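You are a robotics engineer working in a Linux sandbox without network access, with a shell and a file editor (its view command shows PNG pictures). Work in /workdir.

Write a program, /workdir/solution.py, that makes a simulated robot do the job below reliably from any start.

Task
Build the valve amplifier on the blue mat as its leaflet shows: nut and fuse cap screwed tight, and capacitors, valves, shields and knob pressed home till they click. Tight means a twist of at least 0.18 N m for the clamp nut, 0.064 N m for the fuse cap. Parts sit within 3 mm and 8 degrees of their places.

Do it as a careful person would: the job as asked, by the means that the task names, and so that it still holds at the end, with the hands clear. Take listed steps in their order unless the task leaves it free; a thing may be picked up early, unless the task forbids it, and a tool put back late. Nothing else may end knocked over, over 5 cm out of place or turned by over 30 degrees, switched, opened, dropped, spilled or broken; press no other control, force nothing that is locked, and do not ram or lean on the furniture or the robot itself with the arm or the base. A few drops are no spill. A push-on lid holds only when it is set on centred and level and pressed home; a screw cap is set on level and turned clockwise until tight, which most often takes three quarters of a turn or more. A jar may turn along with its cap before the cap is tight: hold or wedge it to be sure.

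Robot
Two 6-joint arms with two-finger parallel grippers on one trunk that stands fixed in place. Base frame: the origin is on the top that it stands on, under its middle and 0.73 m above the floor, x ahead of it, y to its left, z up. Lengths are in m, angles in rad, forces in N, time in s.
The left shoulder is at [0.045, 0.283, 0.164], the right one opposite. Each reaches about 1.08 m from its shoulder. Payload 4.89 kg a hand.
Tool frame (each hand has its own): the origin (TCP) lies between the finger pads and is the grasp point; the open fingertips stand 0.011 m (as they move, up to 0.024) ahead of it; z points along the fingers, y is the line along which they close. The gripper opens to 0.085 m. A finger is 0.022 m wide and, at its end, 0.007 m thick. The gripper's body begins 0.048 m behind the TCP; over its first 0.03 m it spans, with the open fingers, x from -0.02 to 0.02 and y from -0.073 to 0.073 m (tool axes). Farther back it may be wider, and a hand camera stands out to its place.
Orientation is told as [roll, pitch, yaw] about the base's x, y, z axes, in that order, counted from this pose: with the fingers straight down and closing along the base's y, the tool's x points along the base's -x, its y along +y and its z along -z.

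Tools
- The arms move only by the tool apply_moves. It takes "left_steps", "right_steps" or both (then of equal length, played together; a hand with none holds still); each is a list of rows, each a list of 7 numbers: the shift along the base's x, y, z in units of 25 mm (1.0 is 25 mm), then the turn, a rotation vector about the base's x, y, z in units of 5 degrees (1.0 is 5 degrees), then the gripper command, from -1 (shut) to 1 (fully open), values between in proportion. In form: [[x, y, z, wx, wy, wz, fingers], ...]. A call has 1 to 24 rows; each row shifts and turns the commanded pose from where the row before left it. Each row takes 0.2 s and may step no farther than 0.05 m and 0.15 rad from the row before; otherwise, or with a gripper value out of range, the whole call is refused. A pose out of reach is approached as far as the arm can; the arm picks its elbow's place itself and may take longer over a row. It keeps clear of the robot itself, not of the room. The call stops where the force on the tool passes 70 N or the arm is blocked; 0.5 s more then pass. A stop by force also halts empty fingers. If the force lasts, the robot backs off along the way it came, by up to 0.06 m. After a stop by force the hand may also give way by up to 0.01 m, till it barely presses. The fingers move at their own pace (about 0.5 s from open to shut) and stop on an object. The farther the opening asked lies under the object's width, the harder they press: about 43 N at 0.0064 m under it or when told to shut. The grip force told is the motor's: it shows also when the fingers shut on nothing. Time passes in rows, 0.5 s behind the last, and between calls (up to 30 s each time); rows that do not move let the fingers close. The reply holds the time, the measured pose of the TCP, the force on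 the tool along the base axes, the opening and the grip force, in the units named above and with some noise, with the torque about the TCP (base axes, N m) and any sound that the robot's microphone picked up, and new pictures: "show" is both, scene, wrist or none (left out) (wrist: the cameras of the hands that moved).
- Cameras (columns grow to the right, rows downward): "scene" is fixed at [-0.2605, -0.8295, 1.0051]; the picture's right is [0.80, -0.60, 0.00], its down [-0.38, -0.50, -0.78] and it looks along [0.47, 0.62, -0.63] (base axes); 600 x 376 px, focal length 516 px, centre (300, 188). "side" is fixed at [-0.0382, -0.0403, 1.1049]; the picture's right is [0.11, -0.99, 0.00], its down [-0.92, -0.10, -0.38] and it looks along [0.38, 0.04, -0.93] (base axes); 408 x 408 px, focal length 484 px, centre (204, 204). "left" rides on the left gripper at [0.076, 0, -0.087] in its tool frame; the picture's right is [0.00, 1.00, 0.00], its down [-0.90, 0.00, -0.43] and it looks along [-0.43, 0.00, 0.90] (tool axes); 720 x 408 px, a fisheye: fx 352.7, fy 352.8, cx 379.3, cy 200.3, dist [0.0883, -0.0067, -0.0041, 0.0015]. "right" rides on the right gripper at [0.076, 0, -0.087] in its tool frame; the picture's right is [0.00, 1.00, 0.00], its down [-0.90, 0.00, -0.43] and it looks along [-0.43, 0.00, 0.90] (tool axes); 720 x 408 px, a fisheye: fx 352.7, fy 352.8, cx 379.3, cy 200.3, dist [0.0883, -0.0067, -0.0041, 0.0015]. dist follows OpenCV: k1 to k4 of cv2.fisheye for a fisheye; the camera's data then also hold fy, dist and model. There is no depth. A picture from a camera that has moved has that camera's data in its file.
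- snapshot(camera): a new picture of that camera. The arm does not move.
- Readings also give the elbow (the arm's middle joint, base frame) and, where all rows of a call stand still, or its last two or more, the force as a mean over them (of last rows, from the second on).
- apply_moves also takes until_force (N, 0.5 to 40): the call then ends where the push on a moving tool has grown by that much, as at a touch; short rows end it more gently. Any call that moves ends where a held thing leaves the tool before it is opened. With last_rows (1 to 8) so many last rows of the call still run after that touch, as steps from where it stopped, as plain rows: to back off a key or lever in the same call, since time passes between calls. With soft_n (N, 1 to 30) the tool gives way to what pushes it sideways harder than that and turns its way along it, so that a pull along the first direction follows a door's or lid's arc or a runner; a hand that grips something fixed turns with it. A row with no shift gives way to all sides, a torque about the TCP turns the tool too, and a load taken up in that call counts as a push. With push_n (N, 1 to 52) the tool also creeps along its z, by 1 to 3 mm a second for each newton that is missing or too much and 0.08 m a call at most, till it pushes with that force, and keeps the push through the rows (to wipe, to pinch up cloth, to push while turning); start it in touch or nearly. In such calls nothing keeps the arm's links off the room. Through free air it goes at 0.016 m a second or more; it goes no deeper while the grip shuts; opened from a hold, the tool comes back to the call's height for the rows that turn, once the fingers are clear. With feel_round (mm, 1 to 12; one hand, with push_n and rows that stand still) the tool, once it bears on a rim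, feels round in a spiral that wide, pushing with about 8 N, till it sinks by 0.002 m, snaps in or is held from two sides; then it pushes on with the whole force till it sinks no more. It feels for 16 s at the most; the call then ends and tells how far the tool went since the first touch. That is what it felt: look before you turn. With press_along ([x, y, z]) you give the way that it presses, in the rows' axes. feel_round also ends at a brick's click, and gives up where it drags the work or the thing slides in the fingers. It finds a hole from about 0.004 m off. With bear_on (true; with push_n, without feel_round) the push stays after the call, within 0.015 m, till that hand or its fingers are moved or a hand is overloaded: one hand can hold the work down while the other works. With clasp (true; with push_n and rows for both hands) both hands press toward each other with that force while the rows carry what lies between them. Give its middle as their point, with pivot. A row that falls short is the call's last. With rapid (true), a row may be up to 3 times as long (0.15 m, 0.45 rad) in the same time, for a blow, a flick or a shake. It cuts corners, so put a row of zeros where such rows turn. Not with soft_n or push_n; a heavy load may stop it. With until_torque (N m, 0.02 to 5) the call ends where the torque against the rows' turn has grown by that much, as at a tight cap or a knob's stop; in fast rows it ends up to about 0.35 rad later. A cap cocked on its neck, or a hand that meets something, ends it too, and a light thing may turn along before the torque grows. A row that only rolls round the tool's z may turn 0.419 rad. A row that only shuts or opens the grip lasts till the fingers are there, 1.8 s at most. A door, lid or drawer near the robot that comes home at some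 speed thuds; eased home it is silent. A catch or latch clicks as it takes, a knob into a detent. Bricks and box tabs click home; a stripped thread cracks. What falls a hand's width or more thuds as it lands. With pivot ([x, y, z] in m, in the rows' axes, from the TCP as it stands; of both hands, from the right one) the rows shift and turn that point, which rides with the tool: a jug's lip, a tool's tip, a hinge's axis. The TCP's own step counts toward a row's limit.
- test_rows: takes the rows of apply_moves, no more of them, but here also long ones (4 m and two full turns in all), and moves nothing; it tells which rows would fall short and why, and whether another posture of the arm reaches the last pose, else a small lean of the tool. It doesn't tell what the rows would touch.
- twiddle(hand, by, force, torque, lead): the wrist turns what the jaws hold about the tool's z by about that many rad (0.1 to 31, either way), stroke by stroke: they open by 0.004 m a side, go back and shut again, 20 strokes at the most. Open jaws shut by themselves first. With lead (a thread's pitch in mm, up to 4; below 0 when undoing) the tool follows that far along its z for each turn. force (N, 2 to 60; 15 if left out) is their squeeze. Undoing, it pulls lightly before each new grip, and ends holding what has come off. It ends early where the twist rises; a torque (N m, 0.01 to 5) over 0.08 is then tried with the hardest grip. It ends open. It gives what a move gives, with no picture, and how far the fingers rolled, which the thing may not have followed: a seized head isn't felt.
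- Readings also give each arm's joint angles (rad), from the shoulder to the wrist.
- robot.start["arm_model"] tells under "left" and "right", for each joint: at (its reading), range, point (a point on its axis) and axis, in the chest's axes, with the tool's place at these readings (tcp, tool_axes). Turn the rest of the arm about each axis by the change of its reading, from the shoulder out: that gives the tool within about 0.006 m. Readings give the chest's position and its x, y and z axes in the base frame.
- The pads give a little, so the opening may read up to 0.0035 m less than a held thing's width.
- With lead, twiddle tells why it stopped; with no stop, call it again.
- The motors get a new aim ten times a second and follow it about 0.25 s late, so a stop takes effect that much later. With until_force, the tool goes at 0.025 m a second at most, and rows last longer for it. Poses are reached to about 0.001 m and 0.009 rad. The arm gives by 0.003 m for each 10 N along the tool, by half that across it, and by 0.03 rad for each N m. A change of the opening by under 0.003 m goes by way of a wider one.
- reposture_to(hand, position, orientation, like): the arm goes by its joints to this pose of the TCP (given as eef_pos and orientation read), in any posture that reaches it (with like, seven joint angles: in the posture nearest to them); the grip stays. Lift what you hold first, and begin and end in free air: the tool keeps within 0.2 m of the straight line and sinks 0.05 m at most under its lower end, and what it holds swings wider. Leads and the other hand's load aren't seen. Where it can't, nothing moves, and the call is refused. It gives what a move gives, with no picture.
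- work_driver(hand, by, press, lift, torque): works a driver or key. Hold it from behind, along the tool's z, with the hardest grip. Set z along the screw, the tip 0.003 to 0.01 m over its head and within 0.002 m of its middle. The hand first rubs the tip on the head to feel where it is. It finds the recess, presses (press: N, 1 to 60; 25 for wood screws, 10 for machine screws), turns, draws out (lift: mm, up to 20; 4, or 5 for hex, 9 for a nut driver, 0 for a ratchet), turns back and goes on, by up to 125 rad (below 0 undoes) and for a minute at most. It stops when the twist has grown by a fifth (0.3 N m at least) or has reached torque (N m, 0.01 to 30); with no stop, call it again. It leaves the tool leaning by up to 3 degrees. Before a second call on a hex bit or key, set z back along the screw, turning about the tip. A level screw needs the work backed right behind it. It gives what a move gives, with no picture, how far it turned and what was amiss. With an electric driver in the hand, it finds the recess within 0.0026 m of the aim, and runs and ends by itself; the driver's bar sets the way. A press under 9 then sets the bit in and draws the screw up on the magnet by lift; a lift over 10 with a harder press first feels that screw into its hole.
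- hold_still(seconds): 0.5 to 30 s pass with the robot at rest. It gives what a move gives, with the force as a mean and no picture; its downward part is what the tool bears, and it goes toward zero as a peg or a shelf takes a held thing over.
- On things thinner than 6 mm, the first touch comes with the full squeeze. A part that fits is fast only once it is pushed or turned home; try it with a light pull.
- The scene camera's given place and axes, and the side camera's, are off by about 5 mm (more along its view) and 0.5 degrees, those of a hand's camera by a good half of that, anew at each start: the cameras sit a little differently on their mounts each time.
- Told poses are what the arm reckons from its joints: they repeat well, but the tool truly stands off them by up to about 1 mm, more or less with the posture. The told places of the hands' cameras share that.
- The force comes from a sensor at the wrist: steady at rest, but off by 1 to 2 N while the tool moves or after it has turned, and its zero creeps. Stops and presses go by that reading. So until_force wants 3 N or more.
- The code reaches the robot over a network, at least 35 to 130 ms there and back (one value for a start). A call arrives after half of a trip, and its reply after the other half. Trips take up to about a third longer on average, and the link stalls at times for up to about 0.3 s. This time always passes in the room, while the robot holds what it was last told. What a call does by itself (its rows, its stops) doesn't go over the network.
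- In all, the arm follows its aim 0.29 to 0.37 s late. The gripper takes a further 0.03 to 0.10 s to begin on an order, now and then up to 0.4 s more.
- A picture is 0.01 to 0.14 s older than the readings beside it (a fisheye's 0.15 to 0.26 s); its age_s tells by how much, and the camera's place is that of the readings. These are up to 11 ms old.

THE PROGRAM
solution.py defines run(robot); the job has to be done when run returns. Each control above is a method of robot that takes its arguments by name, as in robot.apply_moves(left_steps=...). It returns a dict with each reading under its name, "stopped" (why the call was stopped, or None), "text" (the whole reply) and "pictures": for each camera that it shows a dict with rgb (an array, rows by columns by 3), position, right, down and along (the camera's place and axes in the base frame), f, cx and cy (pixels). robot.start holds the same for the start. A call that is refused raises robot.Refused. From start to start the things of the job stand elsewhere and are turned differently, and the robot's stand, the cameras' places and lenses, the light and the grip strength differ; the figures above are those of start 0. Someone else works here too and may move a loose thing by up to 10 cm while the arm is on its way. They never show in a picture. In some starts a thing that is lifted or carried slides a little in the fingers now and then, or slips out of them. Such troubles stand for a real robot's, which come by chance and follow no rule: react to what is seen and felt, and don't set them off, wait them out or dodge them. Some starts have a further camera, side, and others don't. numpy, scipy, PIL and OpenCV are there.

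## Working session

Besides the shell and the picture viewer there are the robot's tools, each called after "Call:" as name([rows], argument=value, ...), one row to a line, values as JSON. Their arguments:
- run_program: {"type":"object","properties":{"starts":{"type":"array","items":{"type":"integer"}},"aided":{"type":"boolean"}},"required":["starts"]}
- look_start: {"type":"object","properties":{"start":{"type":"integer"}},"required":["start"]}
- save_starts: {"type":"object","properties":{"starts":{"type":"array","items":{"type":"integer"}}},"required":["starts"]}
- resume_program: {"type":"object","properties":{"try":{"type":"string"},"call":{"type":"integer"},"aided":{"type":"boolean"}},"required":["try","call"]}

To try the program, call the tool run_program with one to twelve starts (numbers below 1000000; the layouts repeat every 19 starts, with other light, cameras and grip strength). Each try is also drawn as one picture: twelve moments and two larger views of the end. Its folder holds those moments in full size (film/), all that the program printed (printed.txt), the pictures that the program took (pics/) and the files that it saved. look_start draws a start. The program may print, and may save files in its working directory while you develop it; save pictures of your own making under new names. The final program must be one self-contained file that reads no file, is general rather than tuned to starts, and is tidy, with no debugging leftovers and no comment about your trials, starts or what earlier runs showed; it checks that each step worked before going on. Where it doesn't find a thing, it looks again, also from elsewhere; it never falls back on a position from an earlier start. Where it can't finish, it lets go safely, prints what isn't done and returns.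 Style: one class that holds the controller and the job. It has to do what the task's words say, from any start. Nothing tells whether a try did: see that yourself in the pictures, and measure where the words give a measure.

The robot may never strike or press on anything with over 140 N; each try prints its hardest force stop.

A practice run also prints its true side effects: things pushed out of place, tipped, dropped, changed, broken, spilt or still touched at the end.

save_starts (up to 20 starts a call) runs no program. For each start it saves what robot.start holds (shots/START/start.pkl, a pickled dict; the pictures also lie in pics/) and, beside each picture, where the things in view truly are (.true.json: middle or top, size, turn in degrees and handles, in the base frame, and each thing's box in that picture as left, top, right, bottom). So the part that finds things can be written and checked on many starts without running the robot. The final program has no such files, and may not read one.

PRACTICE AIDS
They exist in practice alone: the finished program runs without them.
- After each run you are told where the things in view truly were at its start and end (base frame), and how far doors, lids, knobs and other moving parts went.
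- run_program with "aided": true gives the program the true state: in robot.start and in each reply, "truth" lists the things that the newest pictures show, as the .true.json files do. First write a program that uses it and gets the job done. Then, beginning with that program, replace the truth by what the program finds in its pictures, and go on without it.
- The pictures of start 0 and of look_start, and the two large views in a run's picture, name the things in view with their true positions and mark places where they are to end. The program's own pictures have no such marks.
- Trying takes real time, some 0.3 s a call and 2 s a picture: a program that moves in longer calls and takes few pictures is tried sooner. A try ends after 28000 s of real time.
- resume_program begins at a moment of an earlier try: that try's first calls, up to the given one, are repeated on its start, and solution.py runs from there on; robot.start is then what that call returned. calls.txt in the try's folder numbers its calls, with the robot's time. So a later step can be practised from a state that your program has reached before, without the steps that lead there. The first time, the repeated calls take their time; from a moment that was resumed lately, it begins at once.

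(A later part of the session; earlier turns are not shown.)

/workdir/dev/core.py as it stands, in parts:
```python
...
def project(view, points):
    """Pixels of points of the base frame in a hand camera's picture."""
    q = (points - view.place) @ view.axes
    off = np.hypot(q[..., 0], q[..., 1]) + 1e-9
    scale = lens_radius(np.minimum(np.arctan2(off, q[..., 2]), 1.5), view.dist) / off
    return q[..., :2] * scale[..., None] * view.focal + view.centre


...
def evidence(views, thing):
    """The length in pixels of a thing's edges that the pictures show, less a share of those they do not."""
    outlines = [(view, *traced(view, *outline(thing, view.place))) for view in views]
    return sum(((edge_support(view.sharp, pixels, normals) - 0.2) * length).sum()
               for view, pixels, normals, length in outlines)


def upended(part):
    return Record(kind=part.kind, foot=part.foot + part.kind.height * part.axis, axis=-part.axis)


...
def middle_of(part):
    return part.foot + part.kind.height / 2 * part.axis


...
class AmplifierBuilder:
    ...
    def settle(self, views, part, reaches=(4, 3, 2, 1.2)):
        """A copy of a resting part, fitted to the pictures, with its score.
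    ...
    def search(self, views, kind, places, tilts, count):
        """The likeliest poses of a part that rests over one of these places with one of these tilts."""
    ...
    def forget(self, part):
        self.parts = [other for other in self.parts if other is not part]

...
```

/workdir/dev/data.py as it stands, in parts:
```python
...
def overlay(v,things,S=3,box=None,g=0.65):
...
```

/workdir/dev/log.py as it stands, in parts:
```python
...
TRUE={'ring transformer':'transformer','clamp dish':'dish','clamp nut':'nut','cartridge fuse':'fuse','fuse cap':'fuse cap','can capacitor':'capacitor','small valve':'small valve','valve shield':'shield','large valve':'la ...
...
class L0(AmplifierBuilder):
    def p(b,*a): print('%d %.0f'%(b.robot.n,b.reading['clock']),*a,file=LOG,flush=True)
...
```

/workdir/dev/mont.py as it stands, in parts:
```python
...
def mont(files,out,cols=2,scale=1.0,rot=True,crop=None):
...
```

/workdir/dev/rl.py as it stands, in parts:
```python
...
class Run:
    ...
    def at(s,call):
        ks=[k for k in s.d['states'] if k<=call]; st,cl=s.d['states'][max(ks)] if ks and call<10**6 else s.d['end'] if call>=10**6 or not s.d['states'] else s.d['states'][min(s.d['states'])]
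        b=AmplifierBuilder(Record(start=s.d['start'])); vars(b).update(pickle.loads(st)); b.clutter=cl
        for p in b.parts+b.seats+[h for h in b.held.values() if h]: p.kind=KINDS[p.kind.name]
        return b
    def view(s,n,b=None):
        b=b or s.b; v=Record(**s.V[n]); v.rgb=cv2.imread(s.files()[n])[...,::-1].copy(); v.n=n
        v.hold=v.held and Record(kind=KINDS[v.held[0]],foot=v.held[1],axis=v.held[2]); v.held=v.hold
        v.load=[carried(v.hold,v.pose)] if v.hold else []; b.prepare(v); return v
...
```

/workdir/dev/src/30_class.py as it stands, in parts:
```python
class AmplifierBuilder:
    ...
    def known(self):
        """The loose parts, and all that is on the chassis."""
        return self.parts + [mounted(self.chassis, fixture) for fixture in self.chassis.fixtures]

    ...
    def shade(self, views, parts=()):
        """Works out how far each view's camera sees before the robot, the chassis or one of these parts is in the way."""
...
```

Call:
run_program(starts=[80,91,76,77,78,82,84,87], aided=true)

```text
start 80: the program ran to its end; ended at 3168 s after 1338 calls; force stops 0; side effects: none; picture: runs/023_start80/film.png
truly, at the start (base frame, m): amplifier chassis middle [0.241, -0.005, 0.046], turned -90.0 degrees; ring transformer middle [0.392, 0.337, 0.014], turned 125.0 degrees; clamp dish middle [0.22, 0.325, 0.005], turned -138.0 degrees; cartridge fuse middle [0.381, -0.115, 0.022], turned -90.0 degrees; clamp nut middle [0.163, 0.175, 0.012], turned 3.0 degrees; fuse cap middle [0.328, -0.091, 0.013], turned -161.0 degrees; can capacitor middle [0.141, -0.214, 0.022], turned -163.0 degrees; can capacitor middle [0.114, -0.034, 0.021], turned -119.0 degrees; small valve middle [0.09, 0.074, 0.026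], turned 158.0 degrees; small valve middle [0.429, -0.162, 0.028], turned -94.0 degrees; valve shield middle [0.319, -0.183, 0.024], turned -42.0 degrees; valve shield middle [0.221, -0.231, 0.024], turned -16.0 degrees; large valve middle [0.331, -0.041, 0.016], turned -24.0 degrees; large valve middle [0.102, -0.116, 0.037], turned -30.0 degrees; volume knob middle [0.359, 0.193, 0.011], turned 17.0 degrees; keypad leaflet middle [0.58, -0.57, 0.133], turned -90.0 degrees
truly, at the end (base frame, m): amplifier chassis middle [0.241, -0.005, 0.046], turned -90.0 degrees; ring transformer middle [0.271, -0.017, 0.061], turned 115.0 degrees; clamp dish middle [0.271, -0.017, 0.079], turned -157.0 degrees; cartridge fuse middle [0.352, -0.112, 0.018], turned -90.0 degrees; clamp nut middle [0.271, -0.017, 0.088], turned -152.0 degrees; fuse cap middle [0.328, -0.091, 0.013], turned -161.0 degrees; can capacitor middle [0.279, 0.057, 0.068], turned 8.0 degrees; can capacitor middle [0.279, 0.105, 0.068], turned -58.0 degrees; small valve middle [0.208, 0.045, 0.073], turned 24.0 degrees; small valve middle [0.208, -0.055, 0.073], turned -134.0 degrees; valve shield middle [0.319, -0.183, 0.024], turned -42.0 degrees; valve shield middle [0.208, -0.055, 0.069], turned 29.0 degrees; large valve middle [0.268, 0.209, 0.016], turned 89.0 degrees; large valve middle [0.102, -0.116, 0.037], turned -30.0 degrees; volume knob middle [0.359, 0.193, 0.011], turned 17.0 degrees
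Not fitted: shield, large valve, large valve, knob
cpu 848

start 91: the program ran to its end; ended at 3024 s after 1360 calls; force stops 0; side effects: none; picture: runs/023_start91/film.png
truly, at the start (base frame, m): amplifier chassis middle [0.204, -0.062, 0.045], turned 87.0 degrees; ring transformer middle [0.348, 0.222, 0.016], turned 166.0 degrees; clamp dish middle [0.114, 0.207, 0.005], turned 102.0 degrees; cartridge fuse middle [0.431, -0.165, 0.022], turned -90.0 degrees; clamp nut middle [0.259, 0.138, 0.012], turned -52.0 degrees; fuse cap middle [0.149, -0.287, 0.013], turned -159.0 degrees; can capacitor middle [0.361, 0.027, 0.023], turned 74.0 degrees; can capacitor middle [0.334, -0.121, 0.023], turned -58.0 degrees; small valve middle [0.453, -0.269, 0.028], turned -122.0 degrees; small valve middle [0.47, 0.175, 0.028], turned 77.0 degrees; valve shield middle [0.402, -0.222, 0.024], turned -177.0 degrees; valve shield middle [0.348, -0.183, 0.024], turned -103.0 degrees; large valve middle [0.41, 0.264, 0.014], turned -171.0 degrees; large valve middle [0.225, 0.196, 0.039], turned 166.0 degrees; volume knob middle [0.343, -0.298, 0.011], turned 56.0 degrees; amplifier leaflet middle [0.618, -0.041, 0.133], turned -90.0 degrees
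truly, at the end (base frame, m): 
Not fitted: shield, shield, large valve, large valve, knob
cpu 705

start 76: the program ran to its end; ended at 3442 s after 1529 calls; force stops 0; side effects: none; picture: runs/023_start76/film.png
truly, at the start (base frame, m): amplifier chassis middle [0.291, 0.045, 0.046], turned -90.0 degrees; ring transformer middle [0.32, 0.387, 0.014], turned 177.0 degrees; clamp dish middle [0.454, 0.249, 0.007], turned 122.0 degrees; cartridge fuse middle [0.431, -0.065, 0.022], turned -90.0 degrees; clamp nut middle [0.32, 0.238, 0.012], turned 121.0 degrees; fuse cap middle [0.087, -0.037, 0.013], turned -77.0 degrees; can capacitor middle [0.154, -0.004, 0.021], turned -8.0 degrees; can capacitor middle [0.406, -0.25, 0.023], turned 170.0 degrees; small valve middle [0.449, -0.129, 0.028], turned 9.0 degrees; small valve middle [0.492, -0.025, 0.028], turned -3.0 degrees; valve shield middle [0.171, 0.171, 0.022], turned 45.0 degrees; valve shield middle [0.074, -0.094, 0.022], turned 178.0 degrees; large valve middle [0.39, -0.064, 0.039], turned -109.0 degrees; large valve middle [0.374, 0.249, 0.039], turned -2.0 degrees; volume knob middle [0.38, -0.174, 0.011], turned -56.0 degrees; key switch middle [0.471, -0.29, 0.011], turned -90.0 degrees
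truly, at the end (base frame, m): amplifier chassis middle [0.291, 0.045, 0.046], turned -90.0 degrees; ring transformer middle [0.322, 0.033, 0.061], turned 113.0 degrees; clamp dish middle [0.321, 0.033, 0.079], turned 47.0 degrees; cartridge fuse middle [0.418, -0.093, 0.005], turned 107.0 degrees; clamp nut middle [0.321, 0.033, 0.088], turned -3.0 degrees; fuse cap middle [0.327, -0.055, 0.07], turned -48.0 degrees; can capacitor middle [0.329, 0.107, 0.068], turned -36.0 degrees; can capacitor middle [0.329, 0.155, 0.068], turned -143.0 degrees; small valve middle [0.258, -0.005, 0.073], turned 8.0 degrees; small valve middle [0.258, 0.095, 0.073], turned -5.0 degrees; valve shield middle [0.288, 0.271, 0.024], turned 35.0 degrees; valve shield middle [0.258, -0.005, 0.069], turned 155.0 degrees; large valve middle [0.289, -0.17, 0.039], turned -164.0 degrees; large valve middle [0.374, 0.249, 0.039], turned -2.0 degrees; volume knob middle [0.38, -0.174, 0.011], turned -56.0 degrees
Not fitted: shield, large valve, large valve, knob
cpu 610

start 77: the program ran to its end; ended at 3228 s after 1460 calls; force stops 0; side effects: none; picture: runs/023_start77/film.png
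truly, at the start (base frame, m): amplifier chassis middle [0.291, 0.095, 0.046], turned -90.0 degrees; ring transformer middle [0.228, 0.443, 0.014], turned -49.0 degrees; clamp dish middle [0.289, 0.301, 0.007], turned -73.0 degrees; cartridge fuse middle [0.431, -0.015, 0.022], turned -90.0 degrees; clamp nut middle [0.437, 0.29, 0.012], turned 50.0 degrees; fuse cap middle [0.161, 0.083, 0.013], turned 56.0 degrees; can capacitor middle [0.269, -0.165, 0.023], turned -52.0 degrees; can capacitor middle [0.113, 0.031, 0.021], turned -155.0 degrees; small valve middle [0.347, 0.346, 0.028], turned 160.0 degrees; small valve middle [0.292, -0.08, 0.028], turned 119.0 degrees; valve shield middle [0.357, -0.101, 0.024], turned 30.0 degrees; valve shield middle [0.486, 0.079, 0.024], turned -151.0 degrees; large valve middle [0.393, 0.107, 0.039], turned -135.0 degrees; large valve middle [0.158, 0.3, 0.037], turned 99.0 degrees; volume knob middle [0.484, -0.068, 0.011], turned -2.0 degrees; amplifier leaflet middle [0.636, 0.058, 0.133], turned -91.0 degrees
truly, at the end (base frame, m): amplifier chassis middle [0.292, 0.095, 0.046], turned -90.0 degrees; ring transformer middle [0.321, 0.083, 0.061], turned -140.0 degrees; clamp dish middle [0.322, 0.083, 0.079], turned -83.0 degrees; clamp nut middle [0.322, 0.084, 0.088], turned -149.0 degrees; fuse cap middle [0.327, -0.004, 0.07], turned 97.0 degrees; can capacitor middle [0.329, 0.158, 0.068], turned 143.0 degrees; can capacitor middle [0.329, 0.206, 0.068], turned -114.0 degrees; small valve middle [0.258, 0.145, 0.073], turned 140.0 degrees; small valve middle [0.259, 0.045, 0.073], turned 91.0 degrees; valve shield middle [0.258, 0.145, 0.069], turned 36.0 degrees; valve shield middle [0.259, 0.045, 0.069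], turned 148.0 degrees; large valve middle [0.258, 0.201, 0.084], turned 179.0 degrees; large valve middle [0.259, -0.011, 0.084], turned 52.0 degrees; volume knob middle [0.252, 0.095, 0.059], turned -153.0 degrees
The amplifier is built.
cpu 746

start 78: the program ran to its end; ended at 3205 s after 1375 calls; force stops 0; side effects: none; picture: runs/023_start78/film.png
truly, at the start (base frame, m): amplifier chassis middle [0.317, 0.133, 0.046], turned -91.0 degrees; ring transformer middle [0.15, 0.158, 0.014], turned 116.0 degrees; clamp dish middle [0.272, 0.338, 0.007], turned 59.0 degrees; cartridge fuse middle [0.431, -0.015, 0.022], turned -90.0 degrees; clamp nut middle [0.415, 0.33, 0.012], turned 18.0 degrees; fuse cap middle [0.408, -0.2, 0.015], turned -66.0 degrees; can capacitor middle [0.388, -0.069, 0.023], turned -4.0 degrees; can capacitor middle [0.113, -0.028, 0.021], turned -116.0 degrees; small valve middle [0.47, 0.267, 0.028], turned 167.0 degrees; small valve middle [0.115, 0.028, 0.026], turned 10.0 degrees; valve shield middle [0.323, -0.109, 0.024], turned -41.0 degrees; valve shield middle [0.233, -0.192, 0.024], turned -120.0 degrees; large valve middle [0.428, 0.432, 0.037], turned 89.0 degrees; large valve middle [0.469, 0.19, 0.039], turned 88.0 degrees; volume knob middle [0.118, -0.164, 0.009], turned 24.0 degrees; amplifier leaflet middle [0.627, 0.166, 0.133], turned -92.0 degrees
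truly, at the end (base frame, m): amplifier chassis middle [0.317, 0.132, 0.046], turned -91.0 degrees; ring transformer middle [0.347, 0.12, 0.061], turned 123.0 degrees; clamp dish middle [0.347, 0.12, 0.079], turned 48.0 degrees; clamp nut middle [0.347, 0.12, 0.088], turned -144.0 degrees; fuse cap middle [0.35, 0.032, 0.07], turned -62.0 degrees; can capacitor middle [0.357, 0.242, 0.068], turned 161.0 degrees; can capacitor middle [0.356, 0.194, 0.068], turned 175.0 degrees; small valve middle [0.285, 0.183, 0.073], turned 135.0 degrees; small valve middle [0.283, 0.083, 0.073], turned 98.0 degrees; valve shield middle [0.319, -0.074, 0.024], turned -39.0 degrees; valve shield middle [0.283, 0.083, 0.069], turned -132.0 degrees; large valve middle [0.428, 0.432, 0.037], turned 89.0 degrees; large valve middle [0.469, 0.19, 0.039], turned 88.0 degrees; volume knob middle [0.118, -0.164, 0.009], turned 24.0 degrees
Not fitted: shield, large valve, large valve, knob
cpu 738

start 82: the program ran to its end; ended at 3321 s after 1480 calls; force stops 0; side effects: none; picture: runs/023_start82/film.png
truly, at the start (base frame, m): amplifier chassis middle [0.257, -0.004, 0.046], turned -87.0 degrees; ring transformer middle [0.064, 0.11, 0.014], turned -120.0 degrees; clamp dish middle [0.379, 0.235, 0.007], turned -170.0 degrees; cartridge fuse middle [0.381, -0.115, 0.022], turned -90.0 degrees; clamp nut middle [0.309, 0.225, 0.012], turned -56.0 degrees; fuse cap middle [0.367, -0.297, 0.015], turned 170.0 degrees; can capacitor middle [0.214, -0.215, 0.023], turned 9.0 degrees; can capacitor middle [0.097, -0.184, 0.021], turned 64.0 degrees; small valve middle [0.375, -0.203, 0.028], turned -29.0 degrees; small valve middle [0.43, 0.101, 0.028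], turned 37.0 degrees; valve shield middle [0.146, -0.238, 0.024], turned -160.0 degrees; valve shield middle [0.116, -0.053, 0.022], turned 81.0 degrees; large valve middle [0.235, 0.19, 0.039], turned -97.0 degrees; large valve middle [0.058, -0.066, 0.037], turned -112.0 degrees; volume knob middle [0.279, -0.241, 0.011], turned -129.0 degrees; amplifier leaflet middle [0.586, -0.007, 0.133], turned -89.0 degrees
truly, at the end (base frame, m): amplifier chassis middle [0.256, -0.004, 0.046], turned -87.0 degrees; ring transformer middle [0.287, -0.015, 0.061], turned -150.0 degrees; clamp dish middle [0.288, -0.014, 0.08], turned 111.0 degrees; cartridge fuse middle [0.296, -0.102, 0.063], turned -72.0 degrees; clamp nut middle [0.289, 0.108, 0.058], turned -87.0 degrees; fuse cap middle [0.296, -0.102, 0.07], turned 76.0 degrees; can capacitor middle [0.292, 0.06, 0.068], turned 41.0 degrees; can capacitor middle [0.31, 0.31, 0.021], turned 121.0 degrees; small valve middle [0.375, -0.203, 0.028], turned -29.0 degrees; small valve middle [0.43, 0.101, 0.028], turned 37.0 degrees; valve shield middle [0.146, -0.238, 0.024], turned -160.0 degrees; valve shield middle [0.116, -0.053, 0.022], turned 81.0 degrees; large valve middle [0.235, 0.19, 0.039], turned -97.0 degrees; large valve middle [0.058, -0.066, 0.037], turned -112.0 degrees; volume knob middle [0.279, -0.241, 0.011], turned -129.0 degrees
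Not fitted: small valve, small valve, shield, shield, large valve, large valve, knob
cpu 839

start 84: the program ran to its end; ended at 3120 s after 1454 calls; force stops 0; side effects: none; picture: runs/023_start84/film.png
truly, at the start (base frame, m): amplifier chassis middle [0.267, 0.098, 0.046], turned -85.0 degrees; ring transformer middle [0.127, 0.058, 0.015], turned -8.0 degrees; clamp dish middle [0.115, 0.257, 0.005], turned -10.0 degrees; cartridge fuse middle [0.381, -0.015, 0.022], turned -90.0 degrees; clamp nut middle [0.326, 0.32, 0.012], turned -175.0 degrees; fuse cap middle [0.439, 0.134, 0.015], turned -130.0 degrees; can capacitor middle [0.421, -0.131, 0.023], turned -45.0 degrees; can capacitor middle [0.063, -0.121, 0.021], turned -3.0 degrees; small valve middle [0.428, 0.193, 0.028], turned 172.0 degrees; small valve middle [0.263, -0.094, 0.028], turned 132.0 degrees; valve shield middle [0.141, -0.065, 0.023], turned 56.0 degrees; valve shield middle [0.299, -0.19, 0.024], turned -156.0 degrees; large valve middle [0.425, -0.032, 0.039], turned -114.0 degrees; large valve middle [0.21, -0.111, 0.039], turned -88.0 degrees; volume knob middle [0.118, -0.133, 0.009], turned 33.0 degrees; amplifier leaflet middle [0.578, 0.028, 0.133], turned -90.0 degrees
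truly, at the end (base frame, m): amplifier chassis middle [0.267, 0.098, 0.046], turned -85.0 degrees; ring transformer middle [0.298, 0.089, 0.061], turned -51.0 degrees; clamp dish middle [0.344, -0.114, 0.007], turned 152.0 degrees; clamp nut middle [0.326, 0.32, 0.012], turned -175.0 degrees; fuse cap middle [0.31, 0.002, 0.07], turned -124.0 degrees; can capacitor middle [0.3, 0.163, 0.068], turned 1.0 degrees; can capacitor middle [0.296, 0.211, 0.068], turned 35.0 degrees; small valve middle [0.23, 0.146, 0.073], turned -147.0 degrees; small valve middle [0.238, 0.046, 0.073], turned 45.0 degrees; valve shield middle [0.23, 0.146, 0.069], turned 130.0 degrees; valve shield middle [0.238, 0.046, 0.069], turned -161.0 degrees; large valve middle [0.243, -0.01, 0.084], turned -117.0 degrees; large valve middle [0.225, 0.201, 0.084], turned -66.0 degrees; volume knob middle [0.118, -0.133, 0.009], turned 33.0 degrees
Not fitted: knob
cpu 735

start 87: the program ran to its end; ended at 3101 s after 1373 calls; force stops 0; side effects: none; picture: runs/023_start87/film.png
truly, at the start (base frame, m): amplifier chassis middle [0.297, 0.058, 0.046], turned -90.0 degrees; ring transformer middle [0.314, 0.256, 0.016], turned -151.0 degrees; clamp dish middle [0.406, 0.355, 0.005], turned -87.0 degrees; cartridge fuse middle [0.431, -0.065, 0.022], turned -90.0 degrees; clamp nut middle [0.238, 0.251, 0.012], turned 169.0 degrees; fuse cap middle [0.202, -0.263, 0.015], turned 179.0 degrees; can capacitor middle [0.107, -0.125, 0.021], turned -162.0 degrees; can capacitor middle [0.352, -0.124, 0.023], turned 46.0 degrees; small valve middle [0.092, -0.001, 0.026], turned 40.0 degrees; small valve middle [0.485, 0.022, 0.028], turned 95.0 degrees; valve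 shield middle [0.492, -0.052, 0.024], turned 149.0 degrees; valve shield middle [0.508, -0.212, 0.024], turned 143.0 degrees; large valve middle [0.108, 0.128, 0.037], turned -67.0 degrees; large valve middle [0.467, -0.128, 0.039], turned -127.0 degrees; volume knob middle [0.438, -0.189, 0.011], turned 144.0 degrees; key switch middle [0.471, -0.29, 0.011], turned -90.0 degrees
truly, at the end (base frame, m): amplifier chassis middle [0.296, 0.058, 0.046], turned -91.0 degrees; ring transformer middle [0.325, 0.046, 0.061], turned 63.0 degrees; clamp dish middle [0.325, 0.046, 0.079], turned -38.0 degrees; clamp nut middle [0.325, 0.045, 0.088], turned 132.0 degrees; fuse cap middle [0.329, -0.043, 0.07], turned -158.0 degrees; can capacitor middle [0.336, 0.167, 0.068], turned -147.0 degrees; can capacitor middle [0.335, 0.119, 0.068], turned 76.0 degrees; small valve middle [0.264, 0.108, 0.073], turned 61.0 degrees; small valve middle [0.262, 0.009, 0.073], turned 97.0 degrees; valve shield middle [0.264, 0.108, 0.069], turned 54.0 degrees; valve shield middle [0.262, 0.009, 0.069], turned 52.0 degrees; large valve middle [0.261, -0.047, 0.084], turned 45.0 degrees; large valve middle [0.265, 0.164, 0.084], turned -130.0 degrees; volume knob middle [0.256, 0.059, 0.059], turned -121.0 degrees
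The amplifier is built.
cpu 722
```

```bash
cd /workdir; cat > dev/ds.py <<'E'
import sys,glob,re
for d in sorted(glob.glob('/workdir/runs/%s_*'%sys.argv[1])):
    print('==',d[-11:]); cur=None
    for l in open(d+'/log.txt'):
        w=l.split()
        if len(w)<3: continue
        if w[2]=='DROP':
            m=re.search(r'DROP (.*?) (travel|descent|withdraw|thrown) at (\[.*?\]) (\[.*)',l); T=eval(m.group(4))
            cur='%s %s %s %s '%(w[0],m.group(1),m.group(2)[0],'z%.0f t%d'%(T[0][0][2]*1e3,T[0][1]) if T else '?')
        else:
            k={'SURVEY':'S','examine':'e','PICKFAIL':'f','picked':'p','setdown':'d','MISFIT':'m','CRASH':'CRASH','PRESSED':'P'}.get(w[2],'')
            if 'pop' in l: k+='!'
            if 'GONE' in l: k+='g'
            if cur is None and k in('f','g','S','CRASH','P') and int(w[0])>75: cur=w[0]+' nodrop '
            if cur is not None:
                cur+=k
                if w[2] in('INSTALLED','SKIP'): print(' ',cur,'OK' if w[2][0]=='I' else 'SKIP '+' '.join(w[3:])); cur=None
    if cur: print(' ',cur)
E
python3 dev/ds.py 023
```

```text
== 023_start76
  99 dish d z80 t0 meSp OK
  194 nut d z94 t0 meSp OK
  317 fuse t z5 t90 meeeeeeeeSpdpdpdpdpdpdpdpdSpdpdpdpdpdpdpdpdpdpdpdpdpdpdpdpd SKIP fuse
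  971 fuse cap t z15 t0 mSp OK
  1070 capacitor t z68 t0 mSfSp OK
  1211 capacitor t z68 t0 mSp OK
  1335 shield t z14 t90 meSpdp!m!mmdPPSp OK
== 023_start77
  90 transformer t z14 t0 mSp OK
  178 dish t z7 t0 mSp OK
  268 nut d z94 t0 meSp OK
  397 fuse d z63 t0 meeeeeeeeSeeeeeeeeSeeeeeeeeSgf SKIP fuse
  813 fuse cap t z15 t0 mSpdp OK
  951 capacitor t z68 t0 meSpdp OK
  1112 shield t z69 t0 mSp OK
  1200 shield d z70 t0 meSp OK
  1300 large valve d z85 t1  OK
  1343 knob t z61 t90 meSpdpdp OK
== 023_start78
  79 transformer d z61 t0 meSp OK
  176 dish t z65 t39 meSpdp OK
  289 nut t z12 t0 mSp OK
  406 fuse d z63 t0 meeeeeeeeSeeeeeeeeSfeeeeeeeeS SKIP fuse
  829 fuse cap t z15 t0 mSp OK
  927 capacitor t z15 t90 meSpdp OK
  1063 small valve t z73 t0 mSpdp OK
  1169 small valve d z73 t0 meS!p OK
  1269 shield t z24 t0 mSpdp!m OK
  1374 nodrop P
== 023_start80
  150 nodrop Spdp OK
  230 nut t z61 t90 mSfpdp OK
  370 fuse t z18 t0 meeeeeeeeSeeeeeeeeSeeeeeeeeS SKIP fuse
  760 nodrop ffffS SKIP fuse cap
  838 capacitor t z60 t90 meSpdp OK
  976 capacitor d z60 t90 meSpdpdp OK
  1113 small valve d z73 t0 meS!p OK
  1200 nodrop PPPp OK
  1256 shield d z69 t0 meSp OK
== 023_start82
  77 transformer t z14 t0 mSp OK
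  167 dish d z80 t0 meSfeSp OK
  328 nut t z61 t53 meeeeeeeeSeeeeeeeeSeeeeeeeeS SKIP nut
  706 fuse d z63 t0 meeeeeeeeSeeeeeeeeSeeeeeeeeS SKIP fuse
  1100 fuse cap t z15 t0 mSp OK
  1228 capacitor t z68 t0 meSpdpmmmdSpmmmdpmmmd SKIP capacitor
== 023_start84
  108 transformer d z61 t0 meSp OK
  266 dish t z15 t157 meeSpdpdpdpdpdpdpdpdpdpdpdpdpdpdpdf SKIP dish
  648 fuse d z60 t135 meeeeeeeeSfffeeeeeeeeSpdp OK
  996 fuse cap d z73 t0 meSp OK
  1192 small valve t z58 t89 meSpdp OK
  1388 large valve t z84 t0 mSp OK
== 023_start87
  136 transformer t z68 t16 meSpdp OK
  246 dish t z60 t22 meSpdp OK
  359 nut t z57 t180 meSpdpdpdeSpdp OK
  625 fuse t z63 t0 meeeeeeeeSp OK
  797 fuse cap d z73 t0 meSp OK
  947 small valve t z73 t0 mSpdp OK
  1053 small valve d z73 t0 meS!p OK
  1139 nodrop Pp OK
  1218 large valve t z39 t0 mSp OK
  1302 knob t z9 t0 mSp OK
== 023_start91
  175 transformer t z16 t0 mSp OK
  265 dish d z78 t1 meSp OK
  366 nut d z92 t1 meSp OK
  487 fuse t z49 t91 meSfpdpdp OK
  652 fuse cap t z56 t90 meSffpdffpdfpdSffpdpdpdpdpdpdpdpdpdpdpdpdpdpd SKIP fuse cap
  1181 small valve t z28 t0 mSp OK
  1266 small valve d z28 t0 meS!p OK
  1352 nodrop PP
```

```bash
cd /workdir; sh() { echo "-- $1"; awk -v a=$2 -v b=$3 '$1>=a && $1<=b' runs/023_start$1/log.txt | grep -v -E "NOTRAVEL|SURVEY" | cut -c1-150; }; sh 80 60 112; sh 80 750 830; sh 76 440 500; sh 84 330 400; sh 91 850 920
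```

```text
-- 80
72 155   examine v 19 3 fuse cap [ 332.8 -103.3   12.5] 90 s0.58 -> [ 332.7 -102.9   12.5] s0.47 err [ 0.5 -0.1 -0.5] tilt 90/90
81 201   examine v 22 3 large valve [346.4  -8.8  16.5] 90 s0.24 -> [345.6  -7.9  16.6] s0.38 err [-0.3 -0.7  0.7] tilt 90/91
91 225   examine v 25 3 large valve [ 266.1 -387.2   11.2] 40 s0.18 -> [ 258.6 -407.4   16.4] s0.16 err [ 156.4 -254.4  -20.6] tilt 90/0
101 248   examine v 28 3 large valve [ 300.6 -391.2   16.4] 90 s0.16 -> [ 299.9 -395.4   16.4] s0.11 err [ 160.9 -279.3  -20.6] tilt 90/0
111 268   examine v 31 3 large valve [ 448.2 -312.3   11.3] 40 s0.16 -> [ 420.7 -337.5    2. ] s0.10 err [  89.7 -296.5   23. ] tilt 0/91
-- 80
751 1852   examine v 189 3 fuse [ 483.  -160.2    2. ] 40 s0.16 -> [ 485.3 -164.9    2. ] s0.17 err [134.2 -42.7  -3.7] tilt 40/0
751 1852 SKIP fuse
751 1852 PICK fuse cap [ 332.7 -102.9   12.5] right DETOUR (x0.0 z18.6 a180.0) risk 2.5
759 1872   locate v [192, 193] moved [-8.8 24.3  2.3] 176deg s0.63 err [0.1 0.7 0.8] tilt 94/90 
760 1875   PICKFAIL w31.3 g0
760 1875 PICK fuse cap [323.9 -78.6  14.7] right DETOUR (x3.5 z30.0 a-60.0) risk 3.8
768 1898   locate v [194, 195] moved [  7.6 -24.6  -2.2] 175deg s0.72 err [-0.3 -0.2 -0.5] tilt 90/90 
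769 1901   PICKFAIL w27.3 g0
769 1901 PICK fuse cap [ 331.5 -103.1   12.5] right DETOUR (x0.0 z18.6 a180.0) risk 2.8
776 1915   locate v [196, 197] moved [-7.8 24.4  1.9] 175deg s0.60 err [-0.   0.6  0.5] tilt 94/90 
777 1917   PICKFAIL w31.3 g0
777 1917 PICK fuse cap [323.7 -78.7  14.4] right DETOUR (x3.5 z30.0 a-60.0) risk 3.6
785 1941   locate v [198, 199] moved [  8.  -24.5  -2. ] 175deg s0.69 err [-0.3 -0.4 -0.5] tilt 90/90 
786 1944   PICKFAIL w26.5 g0
822 2008 SKIP fuse cap
822 2008 PICK capacitor [114.7 -34.4   0.1] right direct (x0.0 z43.8 a0.0) risk 0.8
830 2049   locate v [211, 212] moved [-0.2  0.3 -0.5] 0deg s0.61 err [ 0.4 -0.1 -0.4] tilt 0/0 
-- 76
444 1098   examine v 105 3 fuse [351.  170.9  50.1] 90 s0.17 -> [352.3 172.9  47.3] s0.25 err [-65.7 249.9  41.8] tilt 92/90
444 1098 PICK large valve [390.5 -63.8   4.6] left DETOUR (x0.0 z60.5 a0.0) risk 0.4
452 1120   locate v [108, 109] moved [-0.  -1.   0.2] 0deg s0.56 err [ 0.3 -1.   2.8] tilt 0/0 
457 1131   picked w28.1 g27
461 1142     until_force=3 -> FORCE  at [ 289.4 -171.    65.2] F [-0.3 -0.1  0.5] w28.1 
464 1146   setdown [ 290. -170.    2.] [0. 0. 1.]
464 1146 PICK small valve [ 450.1 -129.4    2.3] left DETOUR (x0.0 z45.0 a0.0) risk 0.4
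471 1161   locate v [110, 111] moved [ 0.2 -0.6 -0. ] 0deg s0.53 err [ 1.3 -1.  -0.3] tilt 0/0 
476 1171   picked w19.9 g27
480 1181     until_force=3 -> FORCE  at [ 450.4 -150.6   47.1] F [-0.2  0.   0.3] w19.9 
483 1185   setdown [ 450. -150.    2.] [0. 0. 1.]
483 1185 PICK small valve [ 450. -150.    2.] left DETOUR (x0.0 z45.0 a0.0) risk 0.4
490 1200   locate v [112, 113] moved [ 0.4 -0.3  0. ] 0deg s0.52 err [ 1.4 -1.3 -0.5] tilt 0/0 
495 1210   picked w19.5 g27
499 1220     until_force=3 -> FORCE  at [ 450.  -150.9   47. ] F [ 0.1 -0.2  0.4] w19.5 
-- 84
330 753   examine v 81 3 small valve [ 267.4 -108.8   12.6] 90 s0.35 -> [ 267.4 -109.2   12.9] s0.46 err [ 0.4 -1.   0.9] tilt 90/90
330 753 PICK dish [250.5 -95.7  19.4] right DETOUR (x-1.4 z16.3 a-110.0) risk 1.4
338 776   locate v [84, 85] moved [-0.  -0.3 -1.1] 1deg s0.63 err [-0.4 -0.4 -0.8] tilt 157/157 
343 787   picked w44.4 g24
347 802     until_force=3 -> FORCE  at [ 350.  -121.5   39.2] F [0.  1.  0.1] w44.4 
350 806   setdown [ 350.  -114.5   25. ] [0. 1. 0.]
350 806 PICK dish [ 350.  -114.5   25. ] left DETOUR (x-12.2 z21.4 a60.0) risk 0.6
358 823   locate v [86, 87] moved [ 0.  -1.  -0.9] 3deg s0.53 err [0.1 0.  0.3] tilt 87/90 
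363 834   picked w44.4 g23
367 845     until_force=3 -> FORCE  at [349.3 -93.3  36.9] F [0.3 0.2 0.2] w44.4 
370 849   setdown [ 350.  -114.5   25. ] [0. 1. 0.]
370 849 PICK dish [ 350.  -114.5   25. ] left DETOUR (x-12.2 z21.4 a60.0) risk 0.6
377 861   locate v [88, 89] moved [-0.6 -1.3 -0.7] 2deg s0.54 err [0.4 0.7 0.5] tilt 88/90 
382 871   picked w44.4 g24
386 882     until_force=3 -> FORCE  at [350.2 -93.6  36.8] F [-0.2 -0.4 -0.1] w44.4 
389 886   setdown [ 350.  -114.5   25. ] [0. 1. 0.]
389 886 PICK dish [ 350.  -114.5   25. ] left DETOUR (x-12.2 z21.4 a60.0) risk 0.6
396 898   locate v [90, 91] moved [ 0.1 -1.4 -0.9] 2deg s0.56 err [0.1 0.6 0.3] tilt 88/90 
-- 91
851 1961   locate v [183, 184] moved [-1.4 -0.5 25.1] 180deg s0.68 err [-0.5  0.2 -0.3] tilt 180/180 
852 1963   PICKFAIL w35.2 g0
852 1963 PICK fuse cap [329.5 190.2  27.2] left DETOUR (x4.5 z11.4 a-130.0) risk 0.6
856 1975   PICKFAIL w85.2 g0
856 1975 PICK fuse cap [329.5 190.2  27.2] left DETOUR (x4.5 z11.4 a-130.0) risk 0.8
864 1998   locate v [186, 187] moved [ 2.5  0.  -0.1] 0deg s0.70 err [ 1.9  0.2 -0.4] tilt 180/180 
869 2006   picked w20.8 g34
873 2019     until_force=3 -> FORCE  at [360.8 146.   30.4] F [-0.3 -0.7  1.5] w20.8 
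876 2023   setdown [350. 150.  27.] [ 0.  0. -1.]
876 2023 PICK fuse cap [350. 150.  27.] left DETOUR (x4.5 z11.4 a-130.0) risk 0.4
883 2039   locate v [188, 189] moved [-0.4  0.3  0.2] 0deg s0.76 err [ 1.6  0.3 -0.3] tilt 180/180 
888 2048   picked w20.8 g34
892 2060     until_force=3 -> FORCE  at [360.9 125.5  30.5] F [-0.1 -0.2  1.6] w20.8 
895 2064   setdown [350. 130.  27.] [ 0.  0. -1.]
895 2064 PICK fuse cap [350. 130.  27.] left DETOUR (x4.5 z11.4 a-130.0) risk 0.4
902 2080   locate v [190, 191] moved [-0.1 -0.6  0.2] 0deg s0.76 err [ 1.9 -0.6 -0.3] tilt 180/180 
907 2088   picked w20.8 g34
911 2100     until_force=3 -> FORCE  at [360.5 126.   29.9] F [-0.5  0.2  0.5] w20.8 
914 2105   setdown [350. 130.  27.] [ 0.  0. -1.]
914 2105 PICK fuse cap [350. 130.  27.] left DETOUR (x4.5 z11.4 a-130.0) risk 0.4
```

```bash
cd /workdir/dev; rm -f ../pics/a.png; cat > u2.py <<'E'
from rl import *
R=Run(80); b=R.at(751)
cap=[p for p in b.parts if p.kind.name=='fuse cap'][0]; print(cap.foot,cap.axis); b.forget(cap)
ims=[]
for pair in eval(sys.argv[1]):
    vs=[R.view(n,b) for n in pair]; b.shade(vs,b.known())
    A=b.settle(vs,cap); B=upended(A)
    print(pair,[[round(evidence([v],g)) for g in (A,B)] for v in vs])
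    for v in vs: ims+=[overlay(v,[g],3,(project(v,middle_of(cap)),40)) for g in (A,B)]
mont(ims,'/workdir/pics/a.png',6,rot=False)
E
OMP_NUM_THREADS=1 python3 u2.py "[(19,20,21),(192,193),(194,195)]"; cd ..;  awk '$1>=1420' runs/023_start76/log.txt | grep -v -E "NOTRAVEL|SURVEY" | cut -c1-150 | head -42
```

```text
[ 0.33 -0.1   0.01] [-0.34  0.94  0.  ]
(19, 20, 21) [[87, 81], [50, 46], [40, 53]]
(192, 193) [[61, 75], [141, 177]]
(194, 195) [[112, 89], [163, 129]]
1424 3214   picked w26.5 g27
1427 3218   chassis v 271 True moved [ 0.1 -0.3] s0.55 err [ 0.9 -0.6] hold err [ 0.2 -0.7  0.6] tilt 0/180
1430 3228     until_force=3 -> FORCE  togo 10.3 off [0.6 0.6] F [-0.1  0.   0.6] w26.5 
1431 3233     push_n=14 feel_round=3 -> SANK  togo 0.2 off [-0.8  0.1] F [ 0.  -0.5  1.6] w26.5 HEARD pop
1432 3236     until_force=19 -> FORCE  togo 0.1 off [-0.6 -0.2] F [ 0.1 -0.2  0.8] w26.5 
1433 3239   MISFIT ('shield', -50, -33, 0)
1436 3242   chassis v 272 True moved [0.2 0.5] s0.50 err [ 1.1 -0.1] hold err [-0.3 -0.6  0.2] tilt 0/179
1440 3259     push_n=14 feel_round=3 -> SANK  togo 0.3 off [-0.8 -0.6] F [0.6 0.9 0.7] w26.5 HEARD pop
1441 3262     drift left [0.1 0.  5.7 0.  0.  0. ]
1442 3265     drift left [ 0.  0. -5.  0.  0.  0.]
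1442 3265   MISFIT ('shield', 50, -33, 0)
1446 3269   chassis v 273 True moved [-0.2 -0.5] s0.55 err [ 0.9 -0.7] hold err [ 0.  -1.5 -1.9] tilt 0/180
1450 3287     push_n=14 feel_round=3 -> SANK  togo -2.7 off [-1.7 -1.1] F [ 1.2 -0.7  0.8] w26.9 
1451 3291     until_force=19 -> FORCE  togo -2.7 off [-1.7 -1.2] F [ 0.4 -0.3  0.8] w26.9 
1452 3293   MISFIT ('shield', -50, -33, 0)
1456 3306     until_force=3 -> FORCE  at [289.5 270.4  44.3] F [-0.3  0.6  0.4] w26.5 
1459 3310   setdown [290. 270.   2.] [0. 0. 1.]
1463 3321     until_force=12 -> FORCE  at [258.8  -5.7 122.4] F [ 0.1 -0.1  0.5] w0.0 HEARD snap
1466 3324   PRESSED ('small valve', 50, -33, 0) snap True
1470 3335     until_force=12 -> FORCE  at [259.3  94.5 122.4] F [ 0.  -0.1  1.1] w0.0 HEARD snap
1473 3339   PRESSED ('small valve', -50, -33, 0) snap True
1507 3388 PICK shield [ 74.  -93.8   0.1] right direct (x0.0 z45.6 a0.0) risk 0.4
1514 3410   locate v [285, 286] moved [-0.   0.5 -0.4] 0deg s0.61 err [-0.   0.7 -0.3] tilt 0/0 
1519 3420   picked w27.7 g26
1522 3423   chassis v 287 True moved [0.2 0.8] s0.56 err [0.8 0.7] hold err [-0.1  1.1 -0.1] tilt 0/0
1526 3435     push_n=14 feel_round=3 -> SANK  togo -1.1 off [-0.   1.2] F [-0.8  0.2  1.5] w27.7 HEARD snap
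1528 3438   INSTALLED ('shield', 50, -33, 0)
```

View /workdir/pics/a.png

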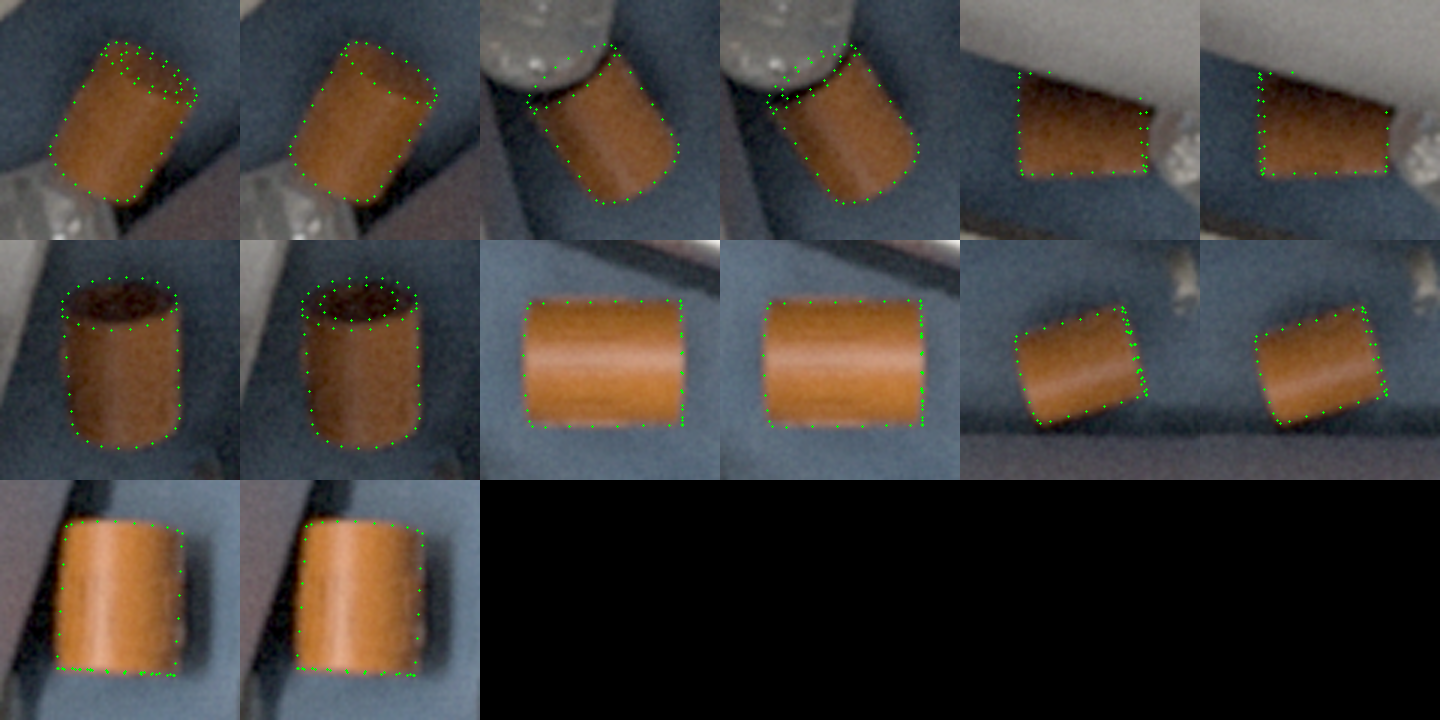

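```bash
cd /workdir/dev; rm -f ../pics/a.png; cat > u3.py <<'E'
from rl import *
# usage: u3 run:name:view,view ... ; crops around the true part nearest the picture's middle
ims=[]; r=int(sys.argv[1]); 
for a in sys.argv[2:]:
    s,name,ns=a.split(':'); R=Run(s)
    for n in eval(ns+','):
        v=R.view(n); T=[np.array(t['centre']) for t in v.truth if TRUE.get(t['name'])==name]
        P=min(T,key=lambda p:np.linalg.norm(project(v,p)-v.centre)); d=np.linalg.norm(P-v.place); rr=int(r*0.353/d)
        im=cv2.resize(overlay(v,[],1,(project(v,P),rr)),(280,280),interpolation=cv2.INTER_CUBIC); cv2.putText(im,str(n),(2,14),0,.5,(0,255,255)); ims.append(im)
mont(ims,'/workdir/pics/a.png',5,rot=False)
E
OMP_NUM_THREADS=1 python3 u3.py 32 76:shield:264,265,266,267,268,269,270,285,286,287
```

```text
(no output)
```

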